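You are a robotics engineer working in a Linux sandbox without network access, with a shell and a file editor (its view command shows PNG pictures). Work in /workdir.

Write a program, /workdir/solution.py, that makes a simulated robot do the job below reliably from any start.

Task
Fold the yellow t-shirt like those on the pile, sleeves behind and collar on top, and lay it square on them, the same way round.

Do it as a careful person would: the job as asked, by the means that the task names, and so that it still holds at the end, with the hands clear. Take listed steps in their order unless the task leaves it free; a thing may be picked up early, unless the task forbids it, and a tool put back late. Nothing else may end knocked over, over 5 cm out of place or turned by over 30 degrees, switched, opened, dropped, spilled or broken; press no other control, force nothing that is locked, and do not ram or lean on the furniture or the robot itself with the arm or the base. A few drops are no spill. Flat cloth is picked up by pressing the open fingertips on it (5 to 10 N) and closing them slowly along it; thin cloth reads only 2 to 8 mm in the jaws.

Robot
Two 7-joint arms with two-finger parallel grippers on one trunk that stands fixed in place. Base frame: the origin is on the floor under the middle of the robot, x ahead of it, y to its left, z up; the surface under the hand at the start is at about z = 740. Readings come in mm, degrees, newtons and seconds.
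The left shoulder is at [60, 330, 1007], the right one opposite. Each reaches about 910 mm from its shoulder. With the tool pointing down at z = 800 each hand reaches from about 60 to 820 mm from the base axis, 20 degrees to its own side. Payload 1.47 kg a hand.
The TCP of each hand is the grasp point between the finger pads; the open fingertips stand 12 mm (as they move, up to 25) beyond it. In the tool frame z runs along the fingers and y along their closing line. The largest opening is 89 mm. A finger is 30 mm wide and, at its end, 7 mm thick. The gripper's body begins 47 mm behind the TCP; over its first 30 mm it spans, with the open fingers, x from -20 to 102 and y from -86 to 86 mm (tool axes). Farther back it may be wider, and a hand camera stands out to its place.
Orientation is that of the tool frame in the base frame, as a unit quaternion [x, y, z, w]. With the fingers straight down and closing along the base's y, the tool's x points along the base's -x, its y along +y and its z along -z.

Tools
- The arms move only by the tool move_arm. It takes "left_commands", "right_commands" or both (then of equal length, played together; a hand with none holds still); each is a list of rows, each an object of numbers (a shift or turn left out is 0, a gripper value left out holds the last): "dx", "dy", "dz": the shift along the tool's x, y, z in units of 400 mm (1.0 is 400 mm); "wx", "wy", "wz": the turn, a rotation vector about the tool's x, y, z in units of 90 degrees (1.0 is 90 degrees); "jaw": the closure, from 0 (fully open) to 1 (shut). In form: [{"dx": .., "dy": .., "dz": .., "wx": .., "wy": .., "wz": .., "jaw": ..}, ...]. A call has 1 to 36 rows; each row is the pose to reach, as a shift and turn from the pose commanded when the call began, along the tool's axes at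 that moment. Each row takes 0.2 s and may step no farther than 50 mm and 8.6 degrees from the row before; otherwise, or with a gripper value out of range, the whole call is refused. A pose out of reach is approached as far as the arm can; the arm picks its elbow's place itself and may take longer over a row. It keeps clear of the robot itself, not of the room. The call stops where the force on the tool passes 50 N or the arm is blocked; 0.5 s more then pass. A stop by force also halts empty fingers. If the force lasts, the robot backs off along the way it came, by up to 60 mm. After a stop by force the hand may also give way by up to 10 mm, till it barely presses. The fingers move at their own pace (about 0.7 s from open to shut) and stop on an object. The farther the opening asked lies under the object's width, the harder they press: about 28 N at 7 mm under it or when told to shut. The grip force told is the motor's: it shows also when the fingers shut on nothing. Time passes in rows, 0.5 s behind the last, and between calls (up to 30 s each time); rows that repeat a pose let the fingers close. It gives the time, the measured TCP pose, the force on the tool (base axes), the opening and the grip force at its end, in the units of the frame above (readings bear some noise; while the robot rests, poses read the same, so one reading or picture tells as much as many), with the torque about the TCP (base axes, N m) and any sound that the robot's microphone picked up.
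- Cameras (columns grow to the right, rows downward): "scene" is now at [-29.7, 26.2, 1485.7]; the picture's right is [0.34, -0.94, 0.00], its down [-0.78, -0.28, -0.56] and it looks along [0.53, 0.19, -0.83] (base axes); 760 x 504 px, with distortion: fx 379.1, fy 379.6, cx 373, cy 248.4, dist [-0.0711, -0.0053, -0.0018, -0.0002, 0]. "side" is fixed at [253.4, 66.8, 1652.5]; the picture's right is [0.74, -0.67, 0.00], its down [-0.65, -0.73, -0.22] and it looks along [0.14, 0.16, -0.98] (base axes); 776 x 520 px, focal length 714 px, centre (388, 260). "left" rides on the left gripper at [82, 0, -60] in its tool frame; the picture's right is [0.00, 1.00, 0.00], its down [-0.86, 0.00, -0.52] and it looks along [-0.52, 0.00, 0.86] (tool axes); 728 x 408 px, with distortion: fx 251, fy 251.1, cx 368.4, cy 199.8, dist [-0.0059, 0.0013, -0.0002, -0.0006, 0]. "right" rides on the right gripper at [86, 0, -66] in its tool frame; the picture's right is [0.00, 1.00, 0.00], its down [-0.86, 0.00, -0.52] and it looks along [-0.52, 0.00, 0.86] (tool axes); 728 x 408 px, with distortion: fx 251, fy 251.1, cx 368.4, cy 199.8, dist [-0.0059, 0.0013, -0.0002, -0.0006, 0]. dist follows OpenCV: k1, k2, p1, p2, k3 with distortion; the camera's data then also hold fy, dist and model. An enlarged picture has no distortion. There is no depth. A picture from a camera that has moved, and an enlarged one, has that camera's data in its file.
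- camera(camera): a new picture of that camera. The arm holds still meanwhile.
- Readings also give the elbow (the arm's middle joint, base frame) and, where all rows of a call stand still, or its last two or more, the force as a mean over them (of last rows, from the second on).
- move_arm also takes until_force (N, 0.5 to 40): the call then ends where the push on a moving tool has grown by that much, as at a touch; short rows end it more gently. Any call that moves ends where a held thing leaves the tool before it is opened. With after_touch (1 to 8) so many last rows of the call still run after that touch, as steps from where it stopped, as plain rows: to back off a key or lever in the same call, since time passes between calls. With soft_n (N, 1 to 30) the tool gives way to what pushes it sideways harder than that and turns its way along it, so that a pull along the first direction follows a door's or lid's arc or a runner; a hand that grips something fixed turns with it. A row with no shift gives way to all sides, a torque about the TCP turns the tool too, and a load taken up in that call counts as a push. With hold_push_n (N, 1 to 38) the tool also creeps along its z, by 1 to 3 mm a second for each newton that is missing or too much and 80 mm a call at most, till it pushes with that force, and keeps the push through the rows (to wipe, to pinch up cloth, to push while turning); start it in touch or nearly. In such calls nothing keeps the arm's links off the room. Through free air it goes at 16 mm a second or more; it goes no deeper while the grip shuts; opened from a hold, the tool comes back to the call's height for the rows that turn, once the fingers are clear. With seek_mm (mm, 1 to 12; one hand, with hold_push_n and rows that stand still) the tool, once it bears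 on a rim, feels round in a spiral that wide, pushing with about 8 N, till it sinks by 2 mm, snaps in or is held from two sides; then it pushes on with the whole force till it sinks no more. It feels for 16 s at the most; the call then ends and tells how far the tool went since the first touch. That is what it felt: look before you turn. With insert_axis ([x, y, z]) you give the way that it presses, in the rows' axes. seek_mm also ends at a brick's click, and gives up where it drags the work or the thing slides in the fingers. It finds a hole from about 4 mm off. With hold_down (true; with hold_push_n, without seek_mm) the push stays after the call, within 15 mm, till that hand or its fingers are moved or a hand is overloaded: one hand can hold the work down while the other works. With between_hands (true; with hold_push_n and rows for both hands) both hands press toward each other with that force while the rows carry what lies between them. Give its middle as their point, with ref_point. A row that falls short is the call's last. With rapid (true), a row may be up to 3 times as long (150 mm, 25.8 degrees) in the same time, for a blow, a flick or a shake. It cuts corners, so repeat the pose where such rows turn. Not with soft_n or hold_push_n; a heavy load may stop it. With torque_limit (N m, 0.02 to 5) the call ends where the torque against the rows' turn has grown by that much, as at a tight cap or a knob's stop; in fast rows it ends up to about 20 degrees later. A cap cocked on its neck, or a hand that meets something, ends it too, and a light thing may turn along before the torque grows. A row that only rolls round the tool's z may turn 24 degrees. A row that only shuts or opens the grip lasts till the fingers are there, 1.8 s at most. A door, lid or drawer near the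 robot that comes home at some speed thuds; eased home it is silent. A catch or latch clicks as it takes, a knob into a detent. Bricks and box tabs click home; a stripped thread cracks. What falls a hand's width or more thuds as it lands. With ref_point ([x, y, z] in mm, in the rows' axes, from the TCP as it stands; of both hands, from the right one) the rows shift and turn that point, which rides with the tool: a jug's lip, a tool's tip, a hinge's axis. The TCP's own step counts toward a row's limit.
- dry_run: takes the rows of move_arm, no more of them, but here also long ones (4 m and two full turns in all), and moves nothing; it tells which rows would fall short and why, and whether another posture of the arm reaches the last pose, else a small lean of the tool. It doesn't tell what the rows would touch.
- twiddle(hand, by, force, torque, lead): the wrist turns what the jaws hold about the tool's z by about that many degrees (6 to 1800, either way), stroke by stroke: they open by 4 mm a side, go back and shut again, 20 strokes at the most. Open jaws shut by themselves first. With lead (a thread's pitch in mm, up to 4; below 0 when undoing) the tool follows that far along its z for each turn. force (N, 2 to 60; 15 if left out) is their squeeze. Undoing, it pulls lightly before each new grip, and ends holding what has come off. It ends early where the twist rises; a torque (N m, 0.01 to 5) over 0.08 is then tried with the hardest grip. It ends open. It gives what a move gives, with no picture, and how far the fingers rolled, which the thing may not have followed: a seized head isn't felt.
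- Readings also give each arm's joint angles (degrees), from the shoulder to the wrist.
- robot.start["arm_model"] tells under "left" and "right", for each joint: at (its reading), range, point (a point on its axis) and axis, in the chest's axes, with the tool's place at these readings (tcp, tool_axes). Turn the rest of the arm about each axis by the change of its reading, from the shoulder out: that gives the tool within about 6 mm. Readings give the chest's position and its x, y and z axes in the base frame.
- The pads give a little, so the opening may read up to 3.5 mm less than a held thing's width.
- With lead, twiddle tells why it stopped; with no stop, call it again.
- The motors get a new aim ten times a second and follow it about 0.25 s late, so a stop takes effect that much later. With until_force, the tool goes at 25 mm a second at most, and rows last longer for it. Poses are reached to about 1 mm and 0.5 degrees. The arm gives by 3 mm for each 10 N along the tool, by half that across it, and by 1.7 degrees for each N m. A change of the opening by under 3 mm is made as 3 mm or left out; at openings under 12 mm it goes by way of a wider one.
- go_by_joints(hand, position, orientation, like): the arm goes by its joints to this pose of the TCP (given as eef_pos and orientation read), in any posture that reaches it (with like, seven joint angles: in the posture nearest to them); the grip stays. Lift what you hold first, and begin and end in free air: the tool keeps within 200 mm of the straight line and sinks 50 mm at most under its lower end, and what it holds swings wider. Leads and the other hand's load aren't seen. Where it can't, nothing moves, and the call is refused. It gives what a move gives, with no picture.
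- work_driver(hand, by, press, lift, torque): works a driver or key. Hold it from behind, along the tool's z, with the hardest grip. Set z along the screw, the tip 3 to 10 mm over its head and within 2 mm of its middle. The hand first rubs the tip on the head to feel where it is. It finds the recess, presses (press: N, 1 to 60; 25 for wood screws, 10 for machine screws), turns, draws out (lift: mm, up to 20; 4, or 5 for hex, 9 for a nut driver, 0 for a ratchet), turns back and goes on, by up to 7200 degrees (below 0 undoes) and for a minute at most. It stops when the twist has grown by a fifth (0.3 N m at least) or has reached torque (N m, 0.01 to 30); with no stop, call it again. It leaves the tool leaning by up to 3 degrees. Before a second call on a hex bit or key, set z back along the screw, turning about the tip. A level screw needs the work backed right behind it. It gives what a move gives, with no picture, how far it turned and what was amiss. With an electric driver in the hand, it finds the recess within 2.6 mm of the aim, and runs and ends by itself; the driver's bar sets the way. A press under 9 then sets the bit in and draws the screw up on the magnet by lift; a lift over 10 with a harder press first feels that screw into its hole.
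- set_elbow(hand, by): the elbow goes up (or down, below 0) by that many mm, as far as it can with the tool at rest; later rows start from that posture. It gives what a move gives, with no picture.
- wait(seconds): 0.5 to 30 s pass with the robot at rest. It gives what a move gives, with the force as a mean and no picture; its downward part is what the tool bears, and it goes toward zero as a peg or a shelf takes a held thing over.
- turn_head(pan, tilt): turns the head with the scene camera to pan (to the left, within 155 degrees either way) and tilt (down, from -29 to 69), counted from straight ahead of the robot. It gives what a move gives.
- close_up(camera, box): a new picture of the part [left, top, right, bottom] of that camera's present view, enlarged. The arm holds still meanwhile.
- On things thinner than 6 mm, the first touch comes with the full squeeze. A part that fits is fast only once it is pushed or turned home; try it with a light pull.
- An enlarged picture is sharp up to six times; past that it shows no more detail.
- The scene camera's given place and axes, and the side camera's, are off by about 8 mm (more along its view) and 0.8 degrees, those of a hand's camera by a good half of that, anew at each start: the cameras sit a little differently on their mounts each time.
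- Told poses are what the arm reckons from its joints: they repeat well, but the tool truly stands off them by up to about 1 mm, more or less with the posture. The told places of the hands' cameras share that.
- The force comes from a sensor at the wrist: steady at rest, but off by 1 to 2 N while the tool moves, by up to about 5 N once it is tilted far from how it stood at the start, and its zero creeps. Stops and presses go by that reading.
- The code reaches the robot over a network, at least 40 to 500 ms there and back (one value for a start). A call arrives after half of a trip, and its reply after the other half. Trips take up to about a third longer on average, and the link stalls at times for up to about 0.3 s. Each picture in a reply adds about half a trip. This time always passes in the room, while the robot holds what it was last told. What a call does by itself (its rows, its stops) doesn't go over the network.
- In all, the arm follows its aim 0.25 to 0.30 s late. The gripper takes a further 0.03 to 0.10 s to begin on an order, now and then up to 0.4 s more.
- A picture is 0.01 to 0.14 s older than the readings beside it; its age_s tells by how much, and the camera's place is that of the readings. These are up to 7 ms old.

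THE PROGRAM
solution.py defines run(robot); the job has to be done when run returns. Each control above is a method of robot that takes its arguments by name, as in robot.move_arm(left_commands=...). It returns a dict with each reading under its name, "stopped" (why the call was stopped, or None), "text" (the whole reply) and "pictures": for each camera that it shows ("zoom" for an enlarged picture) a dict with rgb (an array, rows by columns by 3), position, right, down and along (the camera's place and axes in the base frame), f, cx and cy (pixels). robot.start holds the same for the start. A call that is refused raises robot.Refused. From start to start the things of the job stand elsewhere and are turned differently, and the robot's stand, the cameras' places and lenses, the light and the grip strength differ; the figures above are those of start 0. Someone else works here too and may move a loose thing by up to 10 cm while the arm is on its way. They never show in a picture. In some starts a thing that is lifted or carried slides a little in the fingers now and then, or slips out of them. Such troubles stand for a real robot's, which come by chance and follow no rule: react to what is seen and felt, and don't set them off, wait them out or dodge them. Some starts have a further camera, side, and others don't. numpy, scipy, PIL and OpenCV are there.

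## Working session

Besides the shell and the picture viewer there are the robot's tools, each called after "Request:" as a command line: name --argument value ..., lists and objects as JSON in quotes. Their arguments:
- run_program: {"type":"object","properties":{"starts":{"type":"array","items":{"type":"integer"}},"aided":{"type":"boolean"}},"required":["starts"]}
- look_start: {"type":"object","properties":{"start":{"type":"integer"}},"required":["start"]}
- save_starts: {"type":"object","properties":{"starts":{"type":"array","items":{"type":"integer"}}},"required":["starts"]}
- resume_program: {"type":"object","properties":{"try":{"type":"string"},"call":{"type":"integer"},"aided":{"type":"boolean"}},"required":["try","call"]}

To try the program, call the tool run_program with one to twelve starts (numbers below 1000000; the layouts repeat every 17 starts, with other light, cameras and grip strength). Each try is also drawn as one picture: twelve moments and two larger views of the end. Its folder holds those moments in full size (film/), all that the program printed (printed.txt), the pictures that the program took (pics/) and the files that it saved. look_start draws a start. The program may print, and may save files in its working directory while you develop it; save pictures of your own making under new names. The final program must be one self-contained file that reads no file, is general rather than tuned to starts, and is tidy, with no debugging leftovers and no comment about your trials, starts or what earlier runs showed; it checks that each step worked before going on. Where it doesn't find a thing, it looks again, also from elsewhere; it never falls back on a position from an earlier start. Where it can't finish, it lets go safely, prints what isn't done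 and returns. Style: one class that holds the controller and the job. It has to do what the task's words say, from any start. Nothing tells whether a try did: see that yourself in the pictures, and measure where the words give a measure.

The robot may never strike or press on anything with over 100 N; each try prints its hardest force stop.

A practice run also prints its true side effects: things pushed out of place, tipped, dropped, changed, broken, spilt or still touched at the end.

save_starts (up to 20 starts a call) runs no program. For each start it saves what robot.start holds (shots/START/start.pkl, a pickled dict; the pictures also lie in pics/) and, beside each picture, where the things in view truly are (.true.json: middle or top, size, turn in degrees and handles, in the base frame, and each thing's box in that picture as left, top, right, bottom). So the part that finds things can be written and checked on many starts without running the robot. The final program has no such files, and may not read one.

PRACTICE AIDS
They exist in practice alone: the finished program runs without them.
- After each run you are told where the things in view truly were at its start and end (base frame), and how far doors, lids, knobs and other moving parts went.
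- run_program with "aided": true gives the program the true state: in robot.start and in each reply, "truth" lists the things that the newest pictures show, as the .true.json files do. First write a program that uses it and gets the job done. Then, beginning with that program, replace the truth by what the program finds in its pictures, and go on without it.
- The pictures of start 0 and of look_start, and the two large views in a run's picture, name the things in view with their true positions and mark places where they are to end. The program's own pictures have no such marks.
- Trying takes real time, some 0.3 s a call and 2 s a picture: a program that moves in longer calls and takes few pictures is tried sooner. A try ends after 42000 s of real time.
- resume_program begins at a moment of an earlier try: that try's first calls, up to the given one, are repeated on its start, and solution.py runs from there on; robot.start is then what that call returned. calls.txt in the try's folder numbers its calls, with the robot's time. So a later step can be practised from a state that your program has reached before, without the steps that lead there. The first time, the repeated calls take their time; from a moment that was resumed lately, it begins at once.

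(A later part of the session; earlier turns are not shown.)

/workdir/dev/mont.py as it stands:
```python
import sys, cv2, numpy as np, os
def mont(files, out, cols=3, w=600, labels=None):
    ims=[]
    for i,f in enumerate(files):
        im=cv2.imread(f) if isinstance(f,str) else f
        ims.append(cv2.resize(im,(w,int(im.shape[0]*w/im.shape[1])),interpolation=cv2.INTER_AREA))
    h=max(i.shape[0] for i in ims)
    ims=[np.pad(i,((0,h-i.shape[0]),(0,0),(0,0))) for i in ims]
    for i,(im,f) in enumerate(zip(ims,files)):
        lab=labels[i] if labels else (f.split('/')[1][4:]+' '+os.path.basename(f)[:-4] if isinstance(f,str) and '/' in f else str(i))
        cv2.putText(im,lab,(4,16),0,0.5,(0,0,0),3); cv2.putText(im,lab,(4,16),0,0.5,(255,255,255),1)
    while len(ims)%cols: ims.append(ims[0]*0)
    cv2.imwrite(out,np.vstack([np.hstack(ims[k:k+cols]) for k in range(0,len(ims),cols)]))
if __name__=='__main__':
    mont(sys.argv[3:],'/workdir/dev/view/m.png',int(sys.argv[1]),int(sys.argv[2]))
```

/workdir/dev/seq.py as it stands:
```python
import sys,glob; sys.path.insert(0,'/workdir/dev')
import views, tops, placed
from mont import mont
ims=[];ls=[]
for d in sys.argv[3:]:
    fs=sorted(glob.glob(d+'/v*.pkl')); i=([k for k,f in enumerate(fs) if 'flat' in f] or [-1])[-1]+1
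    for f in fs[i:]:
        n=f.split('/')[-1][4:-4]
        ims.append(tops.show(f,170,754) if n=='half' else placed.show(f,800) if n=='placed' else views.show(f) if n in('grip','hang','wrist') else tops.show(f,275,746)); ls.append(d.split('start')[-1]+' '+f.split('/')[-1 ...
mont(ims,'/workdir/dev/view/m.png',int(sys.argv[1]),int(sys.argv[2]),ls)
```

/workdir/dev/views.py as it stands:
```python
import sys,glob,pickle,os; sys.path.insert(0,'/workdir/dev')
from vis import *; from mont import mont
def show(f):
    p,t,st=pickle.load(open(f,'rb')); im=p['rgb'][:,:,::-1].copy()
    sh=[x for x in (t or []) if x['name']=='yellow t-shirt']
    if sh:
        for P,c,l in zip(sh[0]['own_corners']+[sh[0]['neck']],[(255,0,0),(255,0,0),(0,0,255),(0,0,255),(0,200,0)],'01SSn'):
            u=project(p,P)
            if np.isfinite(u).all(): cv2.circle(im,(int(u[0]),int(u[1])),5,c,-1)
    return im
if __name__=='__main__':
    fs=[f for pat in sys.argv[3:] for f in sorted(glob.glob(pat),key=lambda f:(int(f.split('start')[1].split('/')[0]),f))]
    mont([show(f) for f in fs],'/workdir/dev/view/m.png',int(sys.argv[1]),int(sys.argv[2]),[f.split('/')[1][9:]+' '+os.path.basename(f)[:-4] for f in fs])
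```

View /workdir/dev/view/m.png

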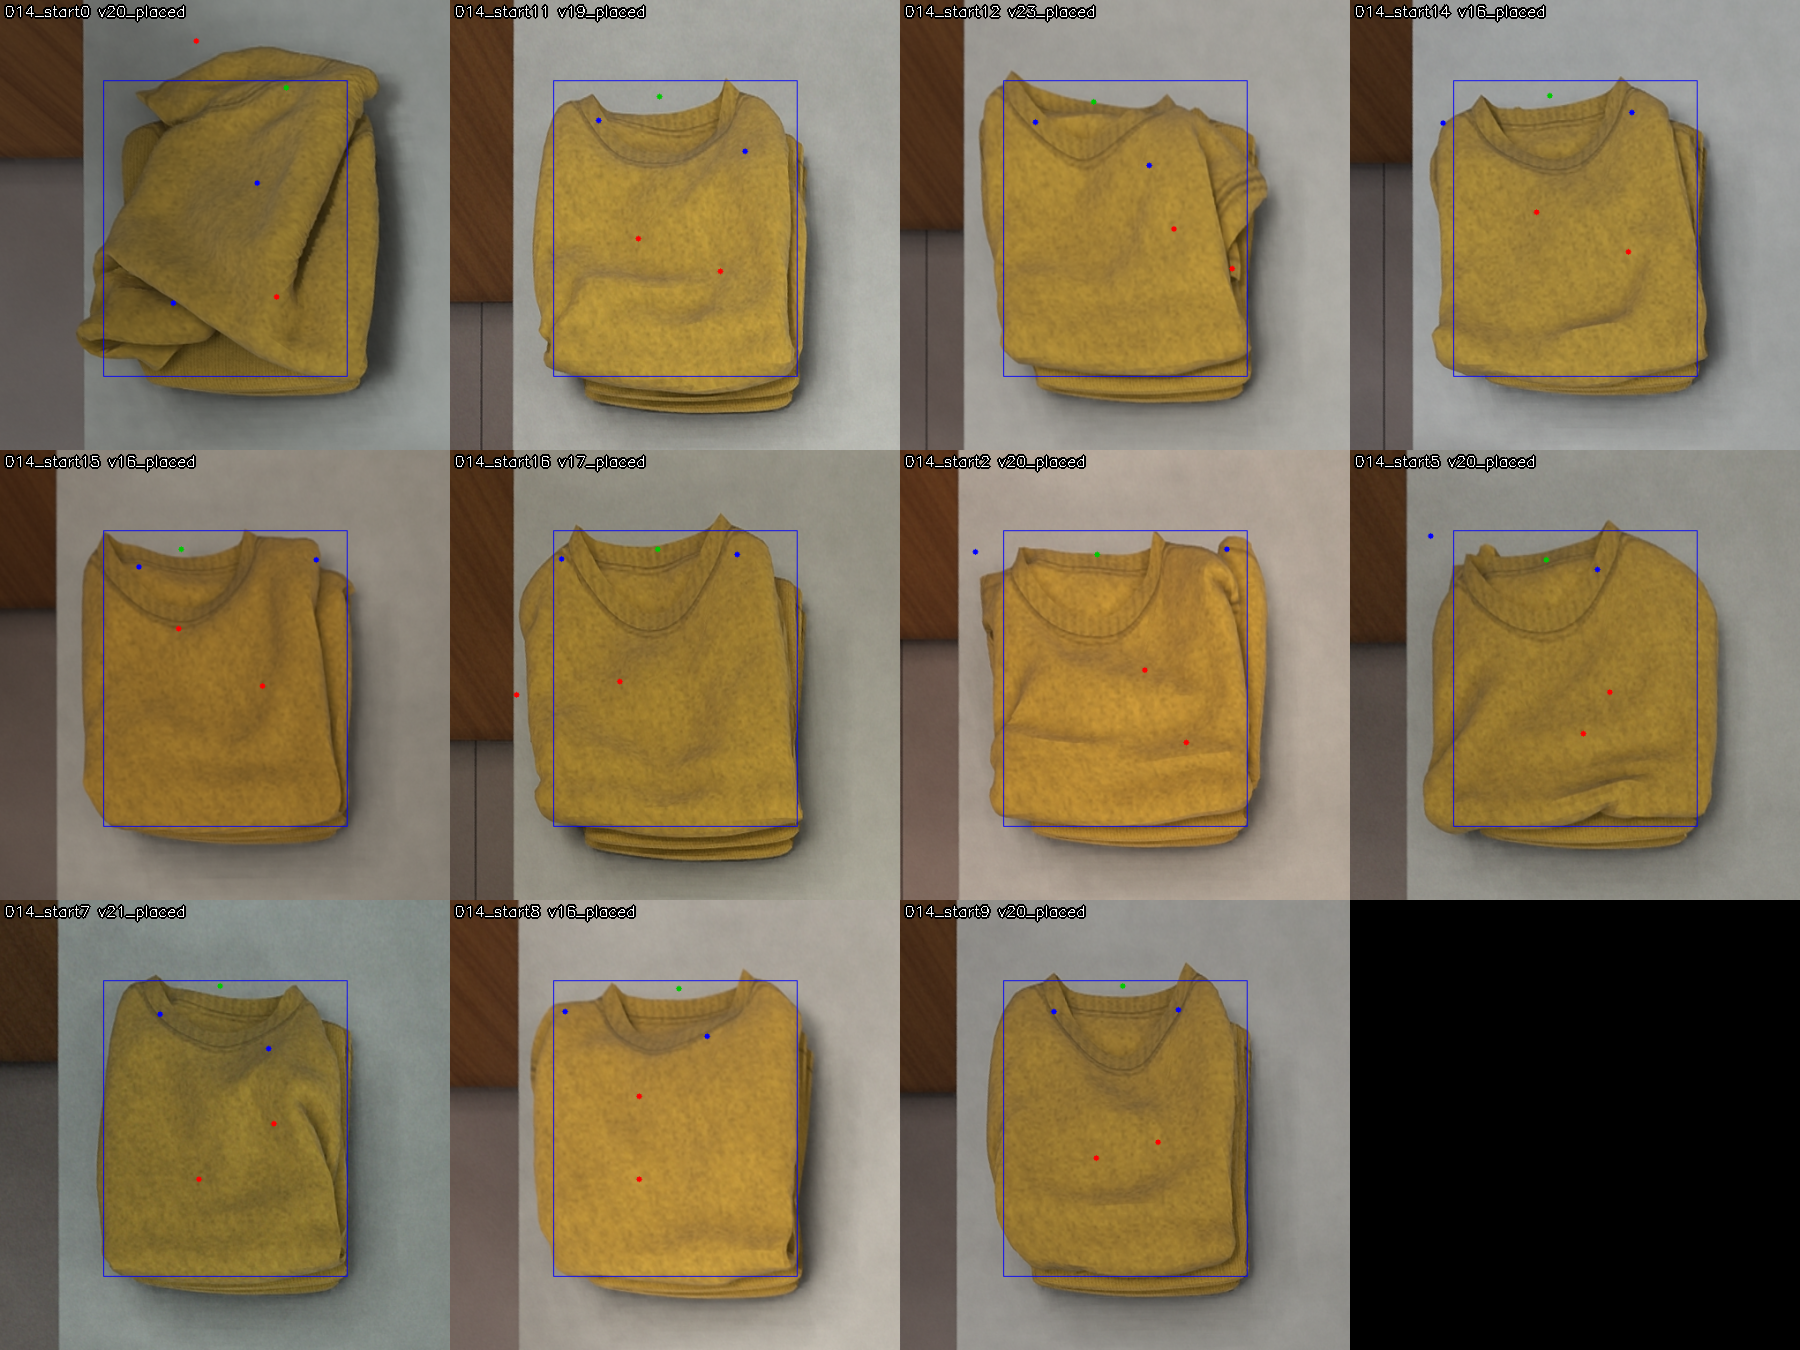

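```bash
cd /workdir; f(){ awk "/^#$2 /,/^#$3 /" runs/014_start$1/log.txt | sed -e 's/array//g' -e 's/np.float64//g' | cut -c1-420; }; echo 11; f 11 37 44;  f 11 56 62; echo 16; f 16 39 44; echo 9; f 9 15 21; f 9 43 46
```

```text
11
#56 move_arm rows 13 wall 10/2511 t=111.7 left hand out of reach, approached as far as the arm can: row 6 (row 6: joint 5 at its end (1 is at the shoulder); short by 57.0 mm and 7.0 degrees) stops so far: 1
      l [813.8  -4.8 104.4] F [-0.3, -0.9, 0.1] gap 32.9 0.1 q [44, 57, -28, 78, 176, 30, -150]
      r [ 855.1 -175.2   90.3] F [0.1, 0.2, 0.1] gap 33.7 0.0 q [11, 55, -1, 65, 11, 28, 2]
   NOT THERE
#57 move_arm rows 10 wall 8/2520 t=116.2 stops so far: 1
      l [332.9 500.2 260.6] F [0.3, -0.1, -0.3] gap 21.5 0.0 q [-29, -31, -2, 136, -1, 75, -11]
      r [ 331.7 -619.1  257.7] F [-0.2, -0.1, 0.1] gap 21.5 0.0 q [-19, -17, -24, 124, -7, 72, -20]
   pile (0.79, ([695.5, 265.7,  -0.2]))
   view 13 strip
   pinch {'left': (([851., -44.]), -25, ([0, 0])), 'right': (([ 854., -174.]), 361, ([30., 10.]))}
#59 move_arm rows 13 wall 6/2527 t=119.5 STOP stopped in row 9 (left hand): the arm was blocked; the commanded pose is now the measured one left hand out of reach, approached as far as the arm can: row 9 (row 9: the arm is stretched; short by 11.0 mm and 9.0 degrees) the left forearm leant on something, up to 252 N stops so far: 2
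      l [853.  -50.1  80.8] F [-0.2, -0.5, 0.1] gap 34.8 0.1 q [22, 90, 13, 42, -2, -33, -11]
      r [ 855.3 -176.2   73.5] F [-0.3, 0.2, 0.3] gap 33.7 0.0 q [11, 57, -1, 65, 12, 27, 1]
   NOT THERE
#60 move_arm rows 19 wall 2/2530 t=120.5 STOP stopped in row 2 (left hand): the arm was blocked (forearm on something outside); the commanded pose is now the measured one left hand out of reach, approached as far as the arm can: row 1 (row 1: the arm is stretched; short by 3.0 mm and 8.0 degrees) the left forearm leant on something, up to 61 N stops so far: 3
      l [857.2 -54.6  93.2] F [-0.6, -0.9, 0.3] gap 31.4 0.0 q [23, 95, 14, 33, -4, -31, -10]
      r [ 855.3 -175.9   72.4] F [0.3, 0.3, 0.2] gap 33.7 0.1 q [11, 57, -1, 65, 12, 27, 1]
   NOT THERE
   pile None
   view 14 strip
   pinch {'left': (([806., -50.]), 1, ([45., -9.])), 'right': (([ 856., -176.]), 361, ([30., 10.]))}
#62 move_arm rows 5 wall 32/2563 t=123.7 the left forearm leant on something, up to 6 N stops so far: 3
16
#39 move_arm rows 9 wall 44/1376 t=66.3
      l [811.2  39.4   8.7] F [-1.6, -0.5, 6.2] gap 2.1 26.8 q [13, 65, 14, 62, -37, 27, 47]
      r [ 817.3 -252.8    4.6] F [-1.2, -0.4, 7.1] gap 2.3 28.0 q [1, 62, 6, 59, 1, 43, 1]
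   pinched {'left': (1.6), 'right': (0.7)}
   fold left 74
#40 move_arm rows 5 wall 43/1418 t=67.9
      l [803.3 -87.6  16.1] F [-0.1, -2.1, 2.8] gap 2.1 26.6 q [34, 72, -13, 57, -47, 3, 84]
#41 move_arm rows 27 wall 65/1484 t=70.3 STOP stopped in row 6 (left hand): the arm was blocked (hand on something outside); the commanded pose is now the measured one left hand out of reach, approached as far as the arm can: row 6 (row 6: joint 2 at its end (1 is at the shoulder); short by 7.0 mm and 13.0 degrees) the left wrist leant on something, up to 89 N hardest press of base, trunk or arm so far: 57 N stops so
      l [ 817.1 -103.3   65.2] F [0.8, -2.1, -1.7] gap 22.1 0.1 q [53, 111, -89, 51, 35, -24, 91]
   NOT THERE
   fold right 74
#42 move_arm rows 5 wall 38/1522 t=71.9 the left wrist leant on something, up to 48 N hardest press of base, trunk or arm so far: 57 N stops so far: 1
      r [ 804.2 -130.1   28.4] F [-6.3, -8.1, 16.7] gap 2.1 27.8 q [11, 60, 5, 61, 0, 41, 11]
   NOT THERE
#43 move_arm rows 12 wall 83/1605 t=75.1 the left wrist leant on something, up to 54 N hardest press of base, trunk or arm so far: 57 N stops so far: 1
      r [ 327.2 -611.7  260.3] F [-0.5, 0.0, 0.6] gap 22.1 0.0 q [-23, -19, -20, 125, -8, 72, -19]
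   NOT THERE
   pile (0.89, ([698.5, 267.5,   0.2]))
   view 10 sides
   margins (365, 400) {'left': -24, 'right': 84}
   margins (40, 225) {'left': 148, 'right': 197}
   pinch {'left': (([560.,  33.]), -23, ([-2., -6.])), 'right': (([ 587., -313.]), 387, ([-3.,  5.]))}
#45 move_arm rows 7 wall 58/1667 t=78.9 the left wrist leant on something, up to 20 N hardest press of base, trunk or arm so far: 57 N stops so far: 1
      l [559.1  32.9   6.1] F [-0.3, -0.3, -0.1] gap 24.8 0.2 q [-4, 43, 38, 101, -26, 46, 22]
      r [ 584.8 -314.3    7.2] F [0.2, 0.0, 0.2] gap 25.2 0.1 q [-1, 29, 1, 112, 7, 43, -32]
#46 move_arm rows 9 wall 89/1756 t=81.3 hardest press of base, trunk or arm so far: 57 N stops so far: 1
      l [562.3  31.2   3.2] F [-0.4, 0.0, 6.7] gap 3.1 27.9 q [-3, 44, 37, 100, -26, 46, 22]
      r [ 588.9 -312.     1.7] F [-0.3, -0.3, 6.0] gap 4.0 2.1 q [-1, 30, 1, 112, 7, 41, -33]
   pinched {'left': (2.7), 'right': (1.1)}
   fold left 67
#47 move_arm rows 5 wall 88/1845 t=83.5 hardest press of base, trunk or arm so far: 57 N stops so far: 1
      l [550.  -80.3   9. ] F [0.6, -0.3, 1.8] gap 3.1 28.2 q [12, 51, 35, 84, -27, 52, 30]
#48 move_arm rows 12 wall 97/1942 t=86.8 hardest press of base, trunk or arm so far: 57 N stops so far: 1
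      l [330.  500.  259.6] F [0.4, -0.2, -0.2] gap 22.5 0.0 q [-42, -32, 7, 136, 4, 75, -16]
   fold right 117
#49 move_arm rows 8 wall 64/2006 t=89.1 hardest press of base, trunk or arm so far: 57 N stops so far: 1
      r [ 564.6 -100.1   13.4] F [-0.2, 0.2, 0.7] gap 2.3 27.7 q [16, 31, 7, 108, 4, 42, -8]
#50 move_arm rows 11 wall 50/2055 t=92.7 hardest press of base, trunk or arm so far: 57 N stops so far: 1
      r [ 330.2 -620.   258.8] F [-0.1, -0.1, 0.3] gap 22.5 0.0 q [-18, -18, -26, 124, -8, 72, -20]
   pile (0.89, ([698.4, 266.9,  -0.6]))
   view 11 sides
   margins (40, 225) {'left': 95, 'right': 99}
   pinch {'left': (([850., -38.]), -25, ([0, 0])), 'right': (([ 847., -176.]), 362, ([30., 11.]))}
#52 move_arm rows 13 wall 9/2067 t=95.9 STOP stopped in row 9 (left hand): the arm was blocked; the commanded pose is now the measured one left hand out of reach, approached as far as the arm can: row 9 (row 9: the arm is stretched; short by 4.0 mm and 4.0 degrees) the left wrist leant on something, up to 13 N hardest press of base, trunk or arm so far: 57 N stops so far: 2
      l [852.1 -40.   76.4] F [-0.1, -2.7, -0.1] gap 34.4 0.0 q [29, 89, -14, 46, 2, -35, 12]
      r [ 847.1 -176.2   68. ] F [-0.1, -0.2, 0.0] gap 32.3 0.0 q [12, 55, -2, 69, 14, 25, -2]
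   NOT THERE
#53 move_arm rows 19 wall 2/2069 t=97.0 STOP stopped in row 1 (left hand): the arm was blocked; the commanded pose is now the measured one left hand out of reach, approached as far as the arm can: row 1 (row 1: the arm is stretched; short by 2.0 mm and 6.0 degrees) the left wrist leant on something, up to 38 N hardest press of base, trunk or arm so far: 57 N stops so far: 3
      l [855.2 -41.   87.6] F [-0.9, -2.5, -0.9] gap 31.3 0.1 q [29, 91, -14, 42, 4, -36, 11]
      r [ 846.4 -176.5   66. ] F [0.3, -0.5, 0.1] gap 32.3 0.1 q [12, 55, -2, 69, 14, 25, -2]
   NOT THERE
   pile None
   view 12 strip
   pinch {'left': (([824., -52.]), -27, ([0, 0])), 'right': (([ 847., -176.]), 362, ([30., 11.]))}
#55 move_arm rows 5 wall 40/2111 t=100.2 the left wrist leant on something, up to 4 N hardest press of base, trunk or arm so far: 57 N stops so far: 3
      l [823.6 -51.   25.4] F [-0.1, -1.6, -0.1] gap 34.4 0.0 q [24, 70, 2, 61, -17, 0, 14]
      r [ 846.  -176.5   26. ] F [0.2, -0.7, 0.2] gap 33.6 0.1 q [11, 60, 0, 69, 15, 21, -4]
#56 move_arm rows 10 wall 80/2191 t=102.8 hardest press of base, trunk or arm so far: 57 N stops so far: 3
      l [838.5 -58.8  16.2] F [-0.4, -0.7, 3.5] gap 3.1 27.8 q [23, 77, 4, 51, -17, 3, 12]
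      r [ 858.1 -171.4    8.6] F [-1.0, -0.7, 4.8] gap 3.1 28.0 q [11, 65, -1, 62, 14, 23, -3]
   pinched {'left': (6.3), 'right': (1.3)}
   half 18
#57 move_arm rows 12 wall 111/2303 t=105.9 hardest press of base, trunk or arm so far: 57 N stops so far: 3
      l [535.9 -65.4  36.4] F [0.0, -1.5, 0.3] gap 3.1 28.0 q [75, 45, -30, 131, 13, -42, 22]
      r [ 524.3 -188.8   31.4] F [0.2, -0.2, 0.5] gap 3.1 27.8 q [-21, 20, 47, 148, 45, -21, -29]
#58 move_arm rows 9 wall 71/2373 t=110.6 hardest press of base, trunk or arm so far: 57 N stops so far: 3
      l [332.2 499.8 259.8] F [0.4, -0.4, -0.4] gap 22.5 0.0 q [77, -46, -68, 113, 138, -89, -142]
      r [ 331.7 -620.2  260.7] F [0.1, -0.1, 0.2] gap 22.1 0.0 q [-33, -16, -12, 123, -4, 72, -24]
#59 go_by_joints rows 0 wall 13/2386 t=117.2 hardest press of base, trunk or arm so far: 57 N stops so far: 3
      l [330.  500.  260.4] F [0.1, 0.0, -0.4] gap 22.5 0.1 q [-4, -34, -22, 136, -12, 77, 0]
   pile (0.86, ([697.7, 270.6,   0.5]))
   view 13 half
   length 208 9 [-100.  105.] 220 0.72
   pinch {'left': (([632., -53.]), 92, ([-12., -10.])), 'right': (([ 636., -191.]), 92, ([-12.,  10.]))}
#61 move_arm rows 8 wall 20/2408 t=120.0 hardest press of base, trunk or arm so far: 57 N stops so far: 3
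      l [630.3 -53.6  28.5] F [0.3, -0.3, -0.7] gap 44.1 0.1 q [24, 56, 8, 64, 10, 61, 116]
      r [ 635.9 -190.    31.2] F [-0.3, 0.1, -0.1] gap 44.1 0.0 q [-1, 45, 14, 81, 1, 65, -83]
#62 move_arm rows 12 wall 169/2576 t=123.6 hardest press of base, trunk or arm so far: 57 N stops so far: 3
      l [631.3 -59.6  12.1] F [-0.3, 0.5, 8.0] gap 6.7 18.8 q [25, 58, 7, 63, 10, 60, 116]
      r [ 632.9 -187.     8.3] F [-0.6, 0.2, 9.7] gap 8.0 27.4 q [-1, 46, 14, 83, 1, 62, -83]
   pinched {'left': (8.4), 'right': (5.0)}
   view 14 grip
#64 move_arm rows 10 wall 122/2705 t=126.4 hardest press of base, trunk or arm so far: 57 N stops so far: 3
      l [477.9 -63.2 265.7] F [0.4, -0.4, -0.4] gap 6.1 17.0 q [33, 13, 8, 92, 6, 68, 130]
      r [ 479.3 -197.4  268. ] F [0.3, 0.6, 0.3] gap 7.1 24.8 q [-7, -10, 18, 117, 13, 72, -86]
   view 15 pile
   pile (0.89, ([697.7, 270. ,   0.6]))
#66 move_arm rows 16 wall 163/2872 t=131.3 hardest press of base, trunk or arm so far: 57 N stops so far: 3
      l [720.8 337.5 274.7] F [-0.2, -1.8, -0.6] gap 6.1 17.1 q [0, 33, -7, 62, 15, 79, 83]
      r [723.9 204.4 280.2] F [0.2, 0.9, -0.6] gap 6.7 24.2 q [27, 48, 18, 61, -6, 24, -53]
   view 16 hang
#68 move_arm rows 13 wall 184/3060 t=135.5 hardest press of base, trunk or arm so far: 57 N stops so far: 3
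      l [498.6 335.   59.3] F [0.1, -1.0, 2.5] gap 5.7 27.8 q [8, 1, -4, 150, 69, 9, 27]
      r [499.7 201.1  57.9] F [0.4, -0.7, 1.4] gap 6.7 23.0 q [54, 38, -2, 97, -30, 24, -13]
#69 move_arm rows 11 wall 57/3117 t=139.1 hardest press of base, trunk or arm so far: 57 N stops so far: 3
      l [330.  499.5 258.5] F [0.1, -0.1, -0.3] gap 21.6 0.1 q [-9, -33, -18, 136, -10, 76, -2]
      r [ 328.6 -619.6  259. ] F [0.1, -0.1, 0.1] gap 22.1 0.0 q [5, -24, -44, 124, -17, 74, -12]
   view 17 placed
   view 18 neck
   neckline 0.026 [12 13]
   overhang [796, 92, 0, 0] [12 13]
9
#43 move_arm rows 5 wall 11/1388 t=69.7 stops so far: 1, the hardest at 50 N
      l [447.2   9.5  10.9] F [-0.1, -0.4, -0.1] gap 36.0 0.0 q [10, 25, 31, 125, -31, 32, -31]
      r [ 418.7 -275.4   12.3] F [-0.2, 0.2, 0.3] gap 36.0 0.0 q [-28, 1, 36, 157, -5, 17, 107]
#44 move_arm rows 11 wall 48/1436 t=71.8 STOP stopped in row 8 (right hand): the force on the tool passed its limit at 50 N (the readings are from after the stop); the commanded pose is now the measured one stops so far: 2, the hardest at 50 N
      l [449.1   8.1   2.4] F [0.0, -1.0, 1.2] gap 15.2 0.4 q [10, 26, 30, 124, -32, 32, -30]
      r [ 421.2 -275.1    2.1] F [0.5, 0.0, 2.3] gap 15.2 0.3 q [-28, 4, 35, 155, -12, 17, 112]
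   pinched {'left': (1.9), 'right': (1.6)}
#45 move_arm rows 8 wall 61/1497 t=74.2 stops so far: 2, the hardest at 50 N
      l [213.6  -6.2 453.7] F [-0.5, 0.0, -0.4] gap 2.6 5.5 q [4, -4, 43, 79, 22, 118, -33]
      r [ 213.4 -299.9  454.5] F [0.0, 0.3, 0.0] gap 4.3 4.0 q [-20, -33, 14, 101, 6, 133, 82]
   hang 294
   view 9 hang
#47 move_arm rows 15 wall 90/1590 t=78.0 stops so far: 2, the hardest at 50 N
      l [700.7  -7.5   7.1] F [0.4, -0.9, 0.3] gap 2.6 5.6 q [9, 63, 29, 61, -19, 53, -56]
      r [ 699.8 -303.7    3.6] F [0.1, 0.5, 0.6] gap 4.3 4.7 q [-8, 59, 18, 60, -15, 73, 98]
   pile (0.88, ([550.2, 217.1,   0.4]))
   view 10 laid
   fits [ 287. -175.  182.] 0.99
   view 11 neck
   neckline 0.0 [-24   5]
#50 move_arm rows 12 wall 45/1653 t=82.4 stops so far: 2, the hardest at 50 N
      l [332.4 500.9 262. ] F [0.1, -0.2, -0.2] gap 21.4 0.2 q [-45, -32, 10, 136, 6, 75, -18]
      r [ 328.8 -618.7  258.8] F [0.1, 0.1, 0.2] gap 22.4 0.0 q [-54, -17, 6, 125, 2, 72, -29]
   pile (0.89, ([550.1, 217. ,   0.4]))
   view 12 flat
   flat [ 287. -175.  182.] 0.99 {'left': 231, 'right': 211} [ 721. -165.    2.] 0.98
   margins (365, 400) {'left': 151, 'right': 159}
   pinch {'left': (([665., -16.]), 2, ([ 0., -6.])), 'right': (([ 674., -318.]), 362, ([-0.,  6.]))}
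#52 move_arm rows 7 wall 34/1689 t=86.0 stops so far: 2, the hardest at 50 N
      l [663.8 -16.7   9.9] F [0.3, -0.4, -0.2] gap 24.8 0.0 q [10, 61, 32, 64, -26, 59, 41]
      r [ 672.9 -318.3   10.2] F [-0.1, 0.2, -0.1] gap 25.1 0.0 q [-20, 44, 24, 91, -14, 49, 6]
#53 move_arm rows 9 wall 79/1769 t=88.4 stops so far: 2, the hardest at 50 N
      l [666.4 -18.7   2. ] F [-0.6, -0.8, 7.9] gap 6.9 3.3 q [10, 62, 32, 63, -26, 58, 41]
      r [ 676.2 -315.4    1.9] F [-1.7, 0.8, 7.7] gap 5.9 3.5 q [-20, 46, 24, 90, -14, 49, 6]
   pinched {'left': (1.5), 'right': (1.4)}
   fold left 72
#54 move_arm rows 5 wall 65/1833 t=90.5 STOP stopped in row 4 (left hand): the held thing left the tool; the commanded pose is now the measured one stops so far: 2, the hardest at 50 N
      l [ 668.2 -122.    35. ] F [0.5, -1.0, -0.1] gap 0.0 16.8 q [19, 62, 30, 61, -28, 48, 49]
   NOT THERE
#55 move_arm rows 10 wall 80/1914 t=93.2 stops so far: 2, the hardest at 50 N
      l [331.2 500.  261.1] F [-0.2, -0.1, 0.0] gap 22.1 0.1 q [-42, -32, 7, 136, 4, 75, -17]
   fold right 80
#56 move_arm rows 5 wall 49/1963 t=95.0 stops so far: 2, the hardest at 50 N
      r [ 672.1 -176.6   10.2] F [0.2, -0.2, 1.0] gap 2.3 22.4 q [-6, 46, 24, 87, -15, 49, 18]
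#57 move_arm rows 11 wall 41/2004 t=97.9 stops so far: 2, the hardest at 50 N
      r [ 329.8 -620.4  260.6] F [0.0, -0.3, -0.1] gap 22.4 0.1 q [-48, -15, 0, 123, 0, 73, -27]
   pile (0.91, ([549.9, 217.3,   0.9]))
   view 13 sides
   margins (365, 400) {'left': 151, 'right': 77}
   pinch {'left': (([665., -16.]), 2, ([ 0., -6.]))}
#59 move_arm rows 7 wall 16/2021 t=101.2 stops so far: 2, the hardest at 50 N
      l [666.9 -14.5  14.2] F [0.3, -0.2, 0.3] gap 24.8 0.0 q [11, 60, 30, 64, -24, 59, 40]
#60 move_arm rows 9 wall 52/2074 t=103.6 stops so far: 2, the hardest at 50 N
      l [666.5 -20.2   2. ] F [-0.6, -1.1, 7.4] gap 2.3 22.0 q [11, 62, 30, 63, -24, 58, 40]
   pinched {'left': (1.4)}
   fold left 71
#61 move_arm rows 5 wall 42/2116 t=105.2 stops so far: 2, the hardest at 50 N
      l [ 669.3 -138.     8.8] F [0.8, -1.0, 3.0] gap 2.3 22.2 q [22, 65, 27, 60, -26, 42, 49]
#62 move_arm rows 12 wall 54/2170 t=109.2 stops so far: 2, the hardest at 50 N
      l [331.3 500.7 259.6] F [0.3, -0.3, 0.5] gap 21.4 0.1 q [-41, -31, 8, 136, 4, 75, -16]
   pile (0.88, ([550. , 217.2,   0.5]))
   view 14 sides
   margins (365, 400) {'left': 71, 'right': 73}
   margins (40, 225) {'left': 210, 'right': 192}
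   pinch {'left': (([459.,  43.]), -23, ([-2., -6.])), 'right': (([ 469., -364.]), 387, ([-3.,  5.]))}
#64 move_arm rows 6 wall 14/2186 t=111.5 stops so far: 2, the hardest at 50 N
      l [459.9  42.6  11.6] F [0.7, 0.3, 0.4] gap 24.4 0.0 q [-6, 28, 40, 124, -20, 35, 24]
      r [ 469.1 -363.1   11.5] F [0.2, 0.1, 0.0] gap 25.1 0.0 q [-25, 12, 18, 138, 3, 34, -36]
#65 move_arm rows 9 wall 72/2259 t=113.9 stops so far: 2, the hardest at 50 N
      l [460.6  39.5   1.8] F [-1.6, 0.6, 8.9] gap 2.0 20.4 q [-5, 29, 39, 124, -21, 33, 24]
      r [ 470.2 -362.5    1.8] F [-0.7, 0.3, 6.5] gap 4.3 1.8 q [-24, 14, 17, 138, 2, 31, -36]
   pinched {'left': (1.1), 'right': (1.2)}
   fold left 129
#66 move_arm rows 9 wall 96/2355 t=116.5 stops so far: 2, the hardest at 50 N
      l [ 467.8 -195.5    8.1] F [0.3, -0.8, 1.2] gap 2.0 20.4 q [27, 55, 34, 77, -28, 54, 41]
#67 move_arm rows 12 wall 113/2468 t=120.4 stops so far: 2, the hardest at 50 N
      l [330.2 500.4 258.3] F [0.1, 0.0, 0.0] gap 22.1 0.1 q [-32, -31, 0, 136, 0, 75, -12]
   fold right 113
#68 move_arm rows 8 wall 53/2521 t=122.7 stops so far: 2, the hardest at 50 N
      r [ 463.4 -157.8   13.2] F [0.0, -0.1, 0.3] gap 2.0 21.7 q [-6, 16, 27, 135, -2, 31, -5]
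#69 move_arm rows 11 wall 51/2572 t=125.5 stops so far: 2, the hardest at 50 N
      r [ 329.7 -618.9  261.5] F [0.3, 0.4, 0.2] gap 22.1 0.0 q [-40, -16, -6, 124, -2, 72, -26]
   pile (0.88, ([550.1, 217.1,   0.4]))
   view 15 sides
   margins (40, 225) {'left': 83, 'right': 84}
   pinch {'left': (([706., -98.]), 2, ([20., -9.])), 'right': (([ 714., -222.]), 362, ([-0., 10.]))}
#71 move_arm rows 8 wall 14/2588 t=128.9 stops so far: 2, the hardest at 50 N
      l [709.  -95.1  26. ] F [0.3, -0.6, 0.3] gap 34.0 0.1 q [22, 60, 20, 65, -32, 38, 53]
      r [ 714.7 -225.3   15.2] F [-0.1, 0.0, 0.0] gap 34.0 0.0 q [-6, 51, 17, 75, -4, 54, 6]
#72 move_arm rows 10 wall 66/2654 t=131.5 stops so far: 2, the hardest at 50 N
      l [ 713.8 -102.3    8. ] F [0.6, -0.4, 5.1] gap 5.0 4.2 q [23, 64, 20, 61, -32, 37, 53]
      r [ 715.8 -218.3    3.4] F [-0.8, -0.5, 8.5] gap 5.6 2.5 q [-5, 53, 17, 75, -4, 53, 6]
   pinched {'left': (2.7), 'right': (2.4)}
   half 20
#73 move_arm rows 12 wall 113/2767 t=135.3 stops so far: 2, the hardest at 50 N
      l [ 389.4 -107.8   27.5] F [0.7, -0.8, 0.5] gap 2.3 21.9 q [36, 23, 17, 126, -55, 20, 103]
      r [ 395.2 -231.6   25.2] F [0.1, 0.6, 0.9] gap 3.6 21.4 q [-10, -2, 24, 154, 23, 28, -9]
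#74 move_arm rows 9 wall 54/2821 t=138.6 stops so far: 2, the hardest at 50 N
      l [330.4 500.1 259.3] F [0.1, 0.0, -0.4] gap 21.4 0.2 q [5, -37, -28, 136, -17, 78, 5]
      r [ 329.7 -619.9  258.8] F [0.0, 0.0, 0.2] gap 21.4 0.0 q [-40, -16, -6, 124, -2, 72, -26]
   pile (0.88, ([550.1, 217.2,   0.4]))
   view 16 half
   length 212 1 [-94.  88.] 217 0.68
   pinch {'left': (([ 496., -100.]), 92, ([-12., -10.])), 'right': (([ 502., -238.]), 92, ([-12.,  10.]))}
#76 move_arm rows 8 wall 42/2865 t=141.9 stops so far: 2, the hardest at 50 N
      l [ 496.2 -100.4   31.6] F [0.2, 0.3, 0.0] gap 43.9 0.1 q [33, 41, 8, 88, 12, 54, 124]
      r [ 501.8 -239.1   29.9] F [-0.1, 0.1, -0.2] gap 43.6 0.1 q [-9, 21, 16, 121, 6, 51, -90]
#77 move_arm rows 12 wall 150/3015 t=145.0 stops so far: 2, the hardest at 50 N
      l [ 493.2 -105.5   11.6] F [0.9, 0.2, 8.6] gap 6.9 17.3 q [33, 43, 8, 88, 12, 52, 123]
      r [ 498.2 -233.2    8.8] F [-0.2, 0.5, 8.6] gap 7.6 20.9 q [-9, 23, 17, 122, 6, 47, -89]
   pinched {'left': (8.3), 'right': (5.5)}
   view 17 grip
#79 move_arm rows 10 wall 96/3115 t=147.7 stops so far: 2, the hardest at 50 N
      l [ 337.1 -106.9  271.2] F [0.8, -0.1, -0.4] gap 5.9 14.5 q [43, 0, 12, 108, 6, 64, 144]
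      r [ 340.8 -242.4  271.5] F [-0.2, 0.5, -0.4] gap 7.3 19.8 q [-9, -40, 13, 139, 18, 80, -94]
   view 18 pile
   pile (0.95, ([549.7, 217.4,   1.1]))
#81 move_arm rows 16 wall 119/3238 t=151.8 stops so far: 2, the hardest at 50 N
      l [574.1 285.  276.6] F [0.5, -0.8, -0.7] gap 5.9 15.0 q [15, 7, -16, 98, 12, 76, 87]
      r [577.  150.9 279.6] F [-0.2, 0.3, 0.0] gap 6.9 19.3 q [21, 39, 33, 60, -14, 70, -43]
   view 19 hang
#83 move_arm rows 13 wall 116/3357 t=155.2 stops so far: 2, the hardest at 50 N
      l [348.8 280.7  56.9] F [0.6, -1.1, 2.5] gap 5.6 14.8 q [15, -26, -10, 172, 3, 25, 94]
      r [351.2 146.9  58.1] F [0.4, 0.2, 0.9] gap 6.9 19.4 q [40, 20, 22, 124, -61, 26, 21]
#84 move_arm rows 10 wall 55/3412 t=157.9 stops so far: 2, the hardest at 50 N
      l [329.6 498.7 259.3] F [0.4, -0.1, -0.1] gap 21.4 0.1 q [19, -42, -38, 135, -24, 82, 13]
      r [ 326.9 -619.1  261.6] F [-0.2, -0.1, 0.2] gap 22.1 0.1 q [-5, -21, -37, 124, -13, 74, -16]
   view 20 placed
   view 21 neck
   neckline 0.025 [ 0 -3]
   overhang [0, 0, 0, 0] [ 0 -3]
```

```bash
cd /workdir; f(){ awk "/^#$2 /,/^#$3 /" runs/014_start$1/log.txt | sed -e 's/array//g' -e 's/np.float64//g' | cut -c1-330; }; echo 10; f 10 43 54; echo 0; f 0 62 80; python3 dev/seq.py 5 380 runs/014_start0 runs/014_start12
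```

```text
10
0
#62 move_arm rows 10 wall 80/2754 t=119.2
      l [706.   81.    6.5] F [0.0, -0.5, 7.4] gap 7.5 13.8 q [26, 56, -12, 67, 24, 56, 3]
      r [713.1 -63.8   6.1] F [0.6, -0.2, 7.3] gap 3.9 27.1 q [7, 60, 21, 63, -10, 55, 26]
   pinched {'left': (5.4), 'right': (5.2)}
   half 25
#63 move_arm rows 9 wall 114/2868 t=121.8
      l [505.8  94.5  25.1] F [0.1, -0.6, 1.7] gap 6.3 11.4 q [36, 20, -11, 124, 24, 34, 4]
      r [485.  -59.5  24.2] F [0.4, 0.3, 1.4] gap 3.9 27.6 q [2, 22, 27, 127, -2, 29, 32]
#64 move_arm rows 9 wall 76/2944 t=125.1
      l [328.9 499.7 257.9] F [0.1, -0.3, -0.1] gap 21.6 0.0 q [9, -39, -32, 136, -20, 79, 7]
      r [ 332.7 -620.1  257.9] F [0.0, -0.1, 0.0] gap 21.9 0.1 q [-37, -16, -9, 124, -2, 72, -25]
   pile (0.78, ([496.9, 468.2,   2.8]))
   view 16 half
   length 206 -9 [-108.   98.] 221 0.58
   pinch {'left': (([526.,  77.]), 87, ([-12.,  -9.])), 'right': (([538., -62.]), 87, ([-12.,  11.]))}
#66 move_arm rows 8 wall 49/2995 t=128.5
      l [525.8  76.3  31.3] F [0.8, -0.2, 0.7] gap 44.4 0.1 q [28, 30, -6, 104, 20, 55, 97]
      r [538.3 -63.1  30.3] F [-0.5, -0.3, 0.1] gap 43.5 0.0 q [4, 35, 23, 102, 2, 52, -65]
#67 move_arm rows 12 wall 152/3147 t=132.2
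      l [524.4  73.3  12.2] F [0.6, 1.8, 7.2] gap 5.1 6.2 q [28, 33, -6, 105, 21, 52, 97]
      r [534.7 -57.3   9.5] F [-1.9, 0.1, 9.3] gap 8.4 24.8 q [4, 37, 23, 103, 1, 49, -65]
   pinched {'left': (8.9), 'right': (6.2)}
   view 17 grip
#69 move_arm rows 10 wall 109/3266 t=135.1
      l [372.2  82.5 266.2] F [0.0, -0.6, -0.2] gap 2.4 27.7 q [34, -21, 0, 129, 8, 66, 118]
      r [384.7 -54.  264.6] F [0.0, -0.2, -0.7] gap 7.2 21.1 q [3, -17, 29, 123, 18, 68, -62]
   view 18 pile
   pile (0.81, ([497. , 465.2,   0.8]))
#71 move_arm rows 16 wall 135/3406 t=139.5
      l [519.4 534.4 269.2] F [0.0, -0.7, 0.0] gap 2.4 27.7 q [8, 11, -41, 95, 16, 82, 55]
      r [522.4 397.2 277.6] F [-1.4, 0.4, -1.1] gap 6.9 21.0 q [43, 50, 23, 60, -19, 21, -26]
   view 19 hang
#73 move_arm rows 13 wall 103/3515 t=143.2
      l [298.5 531.1  58.5] F [0.0, -1.6, 0.1] gap 2.4 27.9 q [-2, -32, -63, 168, -5, 24, 34]
      r [299.8 395.2  59.3] F [0.4, -0.1, 0.5] gap 6.9 20.7 q [76, 58, 4, 59, -33, 51, 5]
#74 move_arm rows 12 wall 38/3553 t=147.2
      l [330.  500.9 259.8] F [0.1, -0.2, -0.1] gap 22.5 0.0 q [9, -38, -32, 136, -19, 79, 7]
      r [ 331.4 -619.9  255.3] F [-0.1, -0.1, 0.0] gap 21.9 0.0 q [24, -33, -57, 122, -28, 79, -2]
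   view 20 placed
   view 21 neck
   neckline 0.003 [-16  14]
   overhang [892, 236, 0, 0] NoneTraceback (most recent call last):
  File "/workdir/dev/seq.py", line 9, in <module>
    ims.append(tops.show(f,170,754) if n=='half' else placed.show(f,800) if n=='placed' else views.show(f) if n in('grip','hang','wrist') else tops.show(f,275,746)); ls.append(d.split('start')[-1]+' '+f.split('/')[-1][:-4])
                                                                                                                                               ~~~~~~~~~^^^^^^^^^^^
  File "/workdir/dev/tops.py", line 7, in show
    n,l,s,c=cv2.connectedComponentsWithStats(m); k=1+np.argmax(s[1:,4]); cx=1000-4*(s[k,1]+s[k,3]/2); cy=150-4*(s[k,0]+s[k,2]/2)
                                                     ~~~~~~~~~^^^^^^^^^
    return _wrapfunc(a, 'argmax', axis=axis, out=out, **kwds)
    return bound(*args, **kwds)
ValueError: attempt to get argmax of an empty sequence
```

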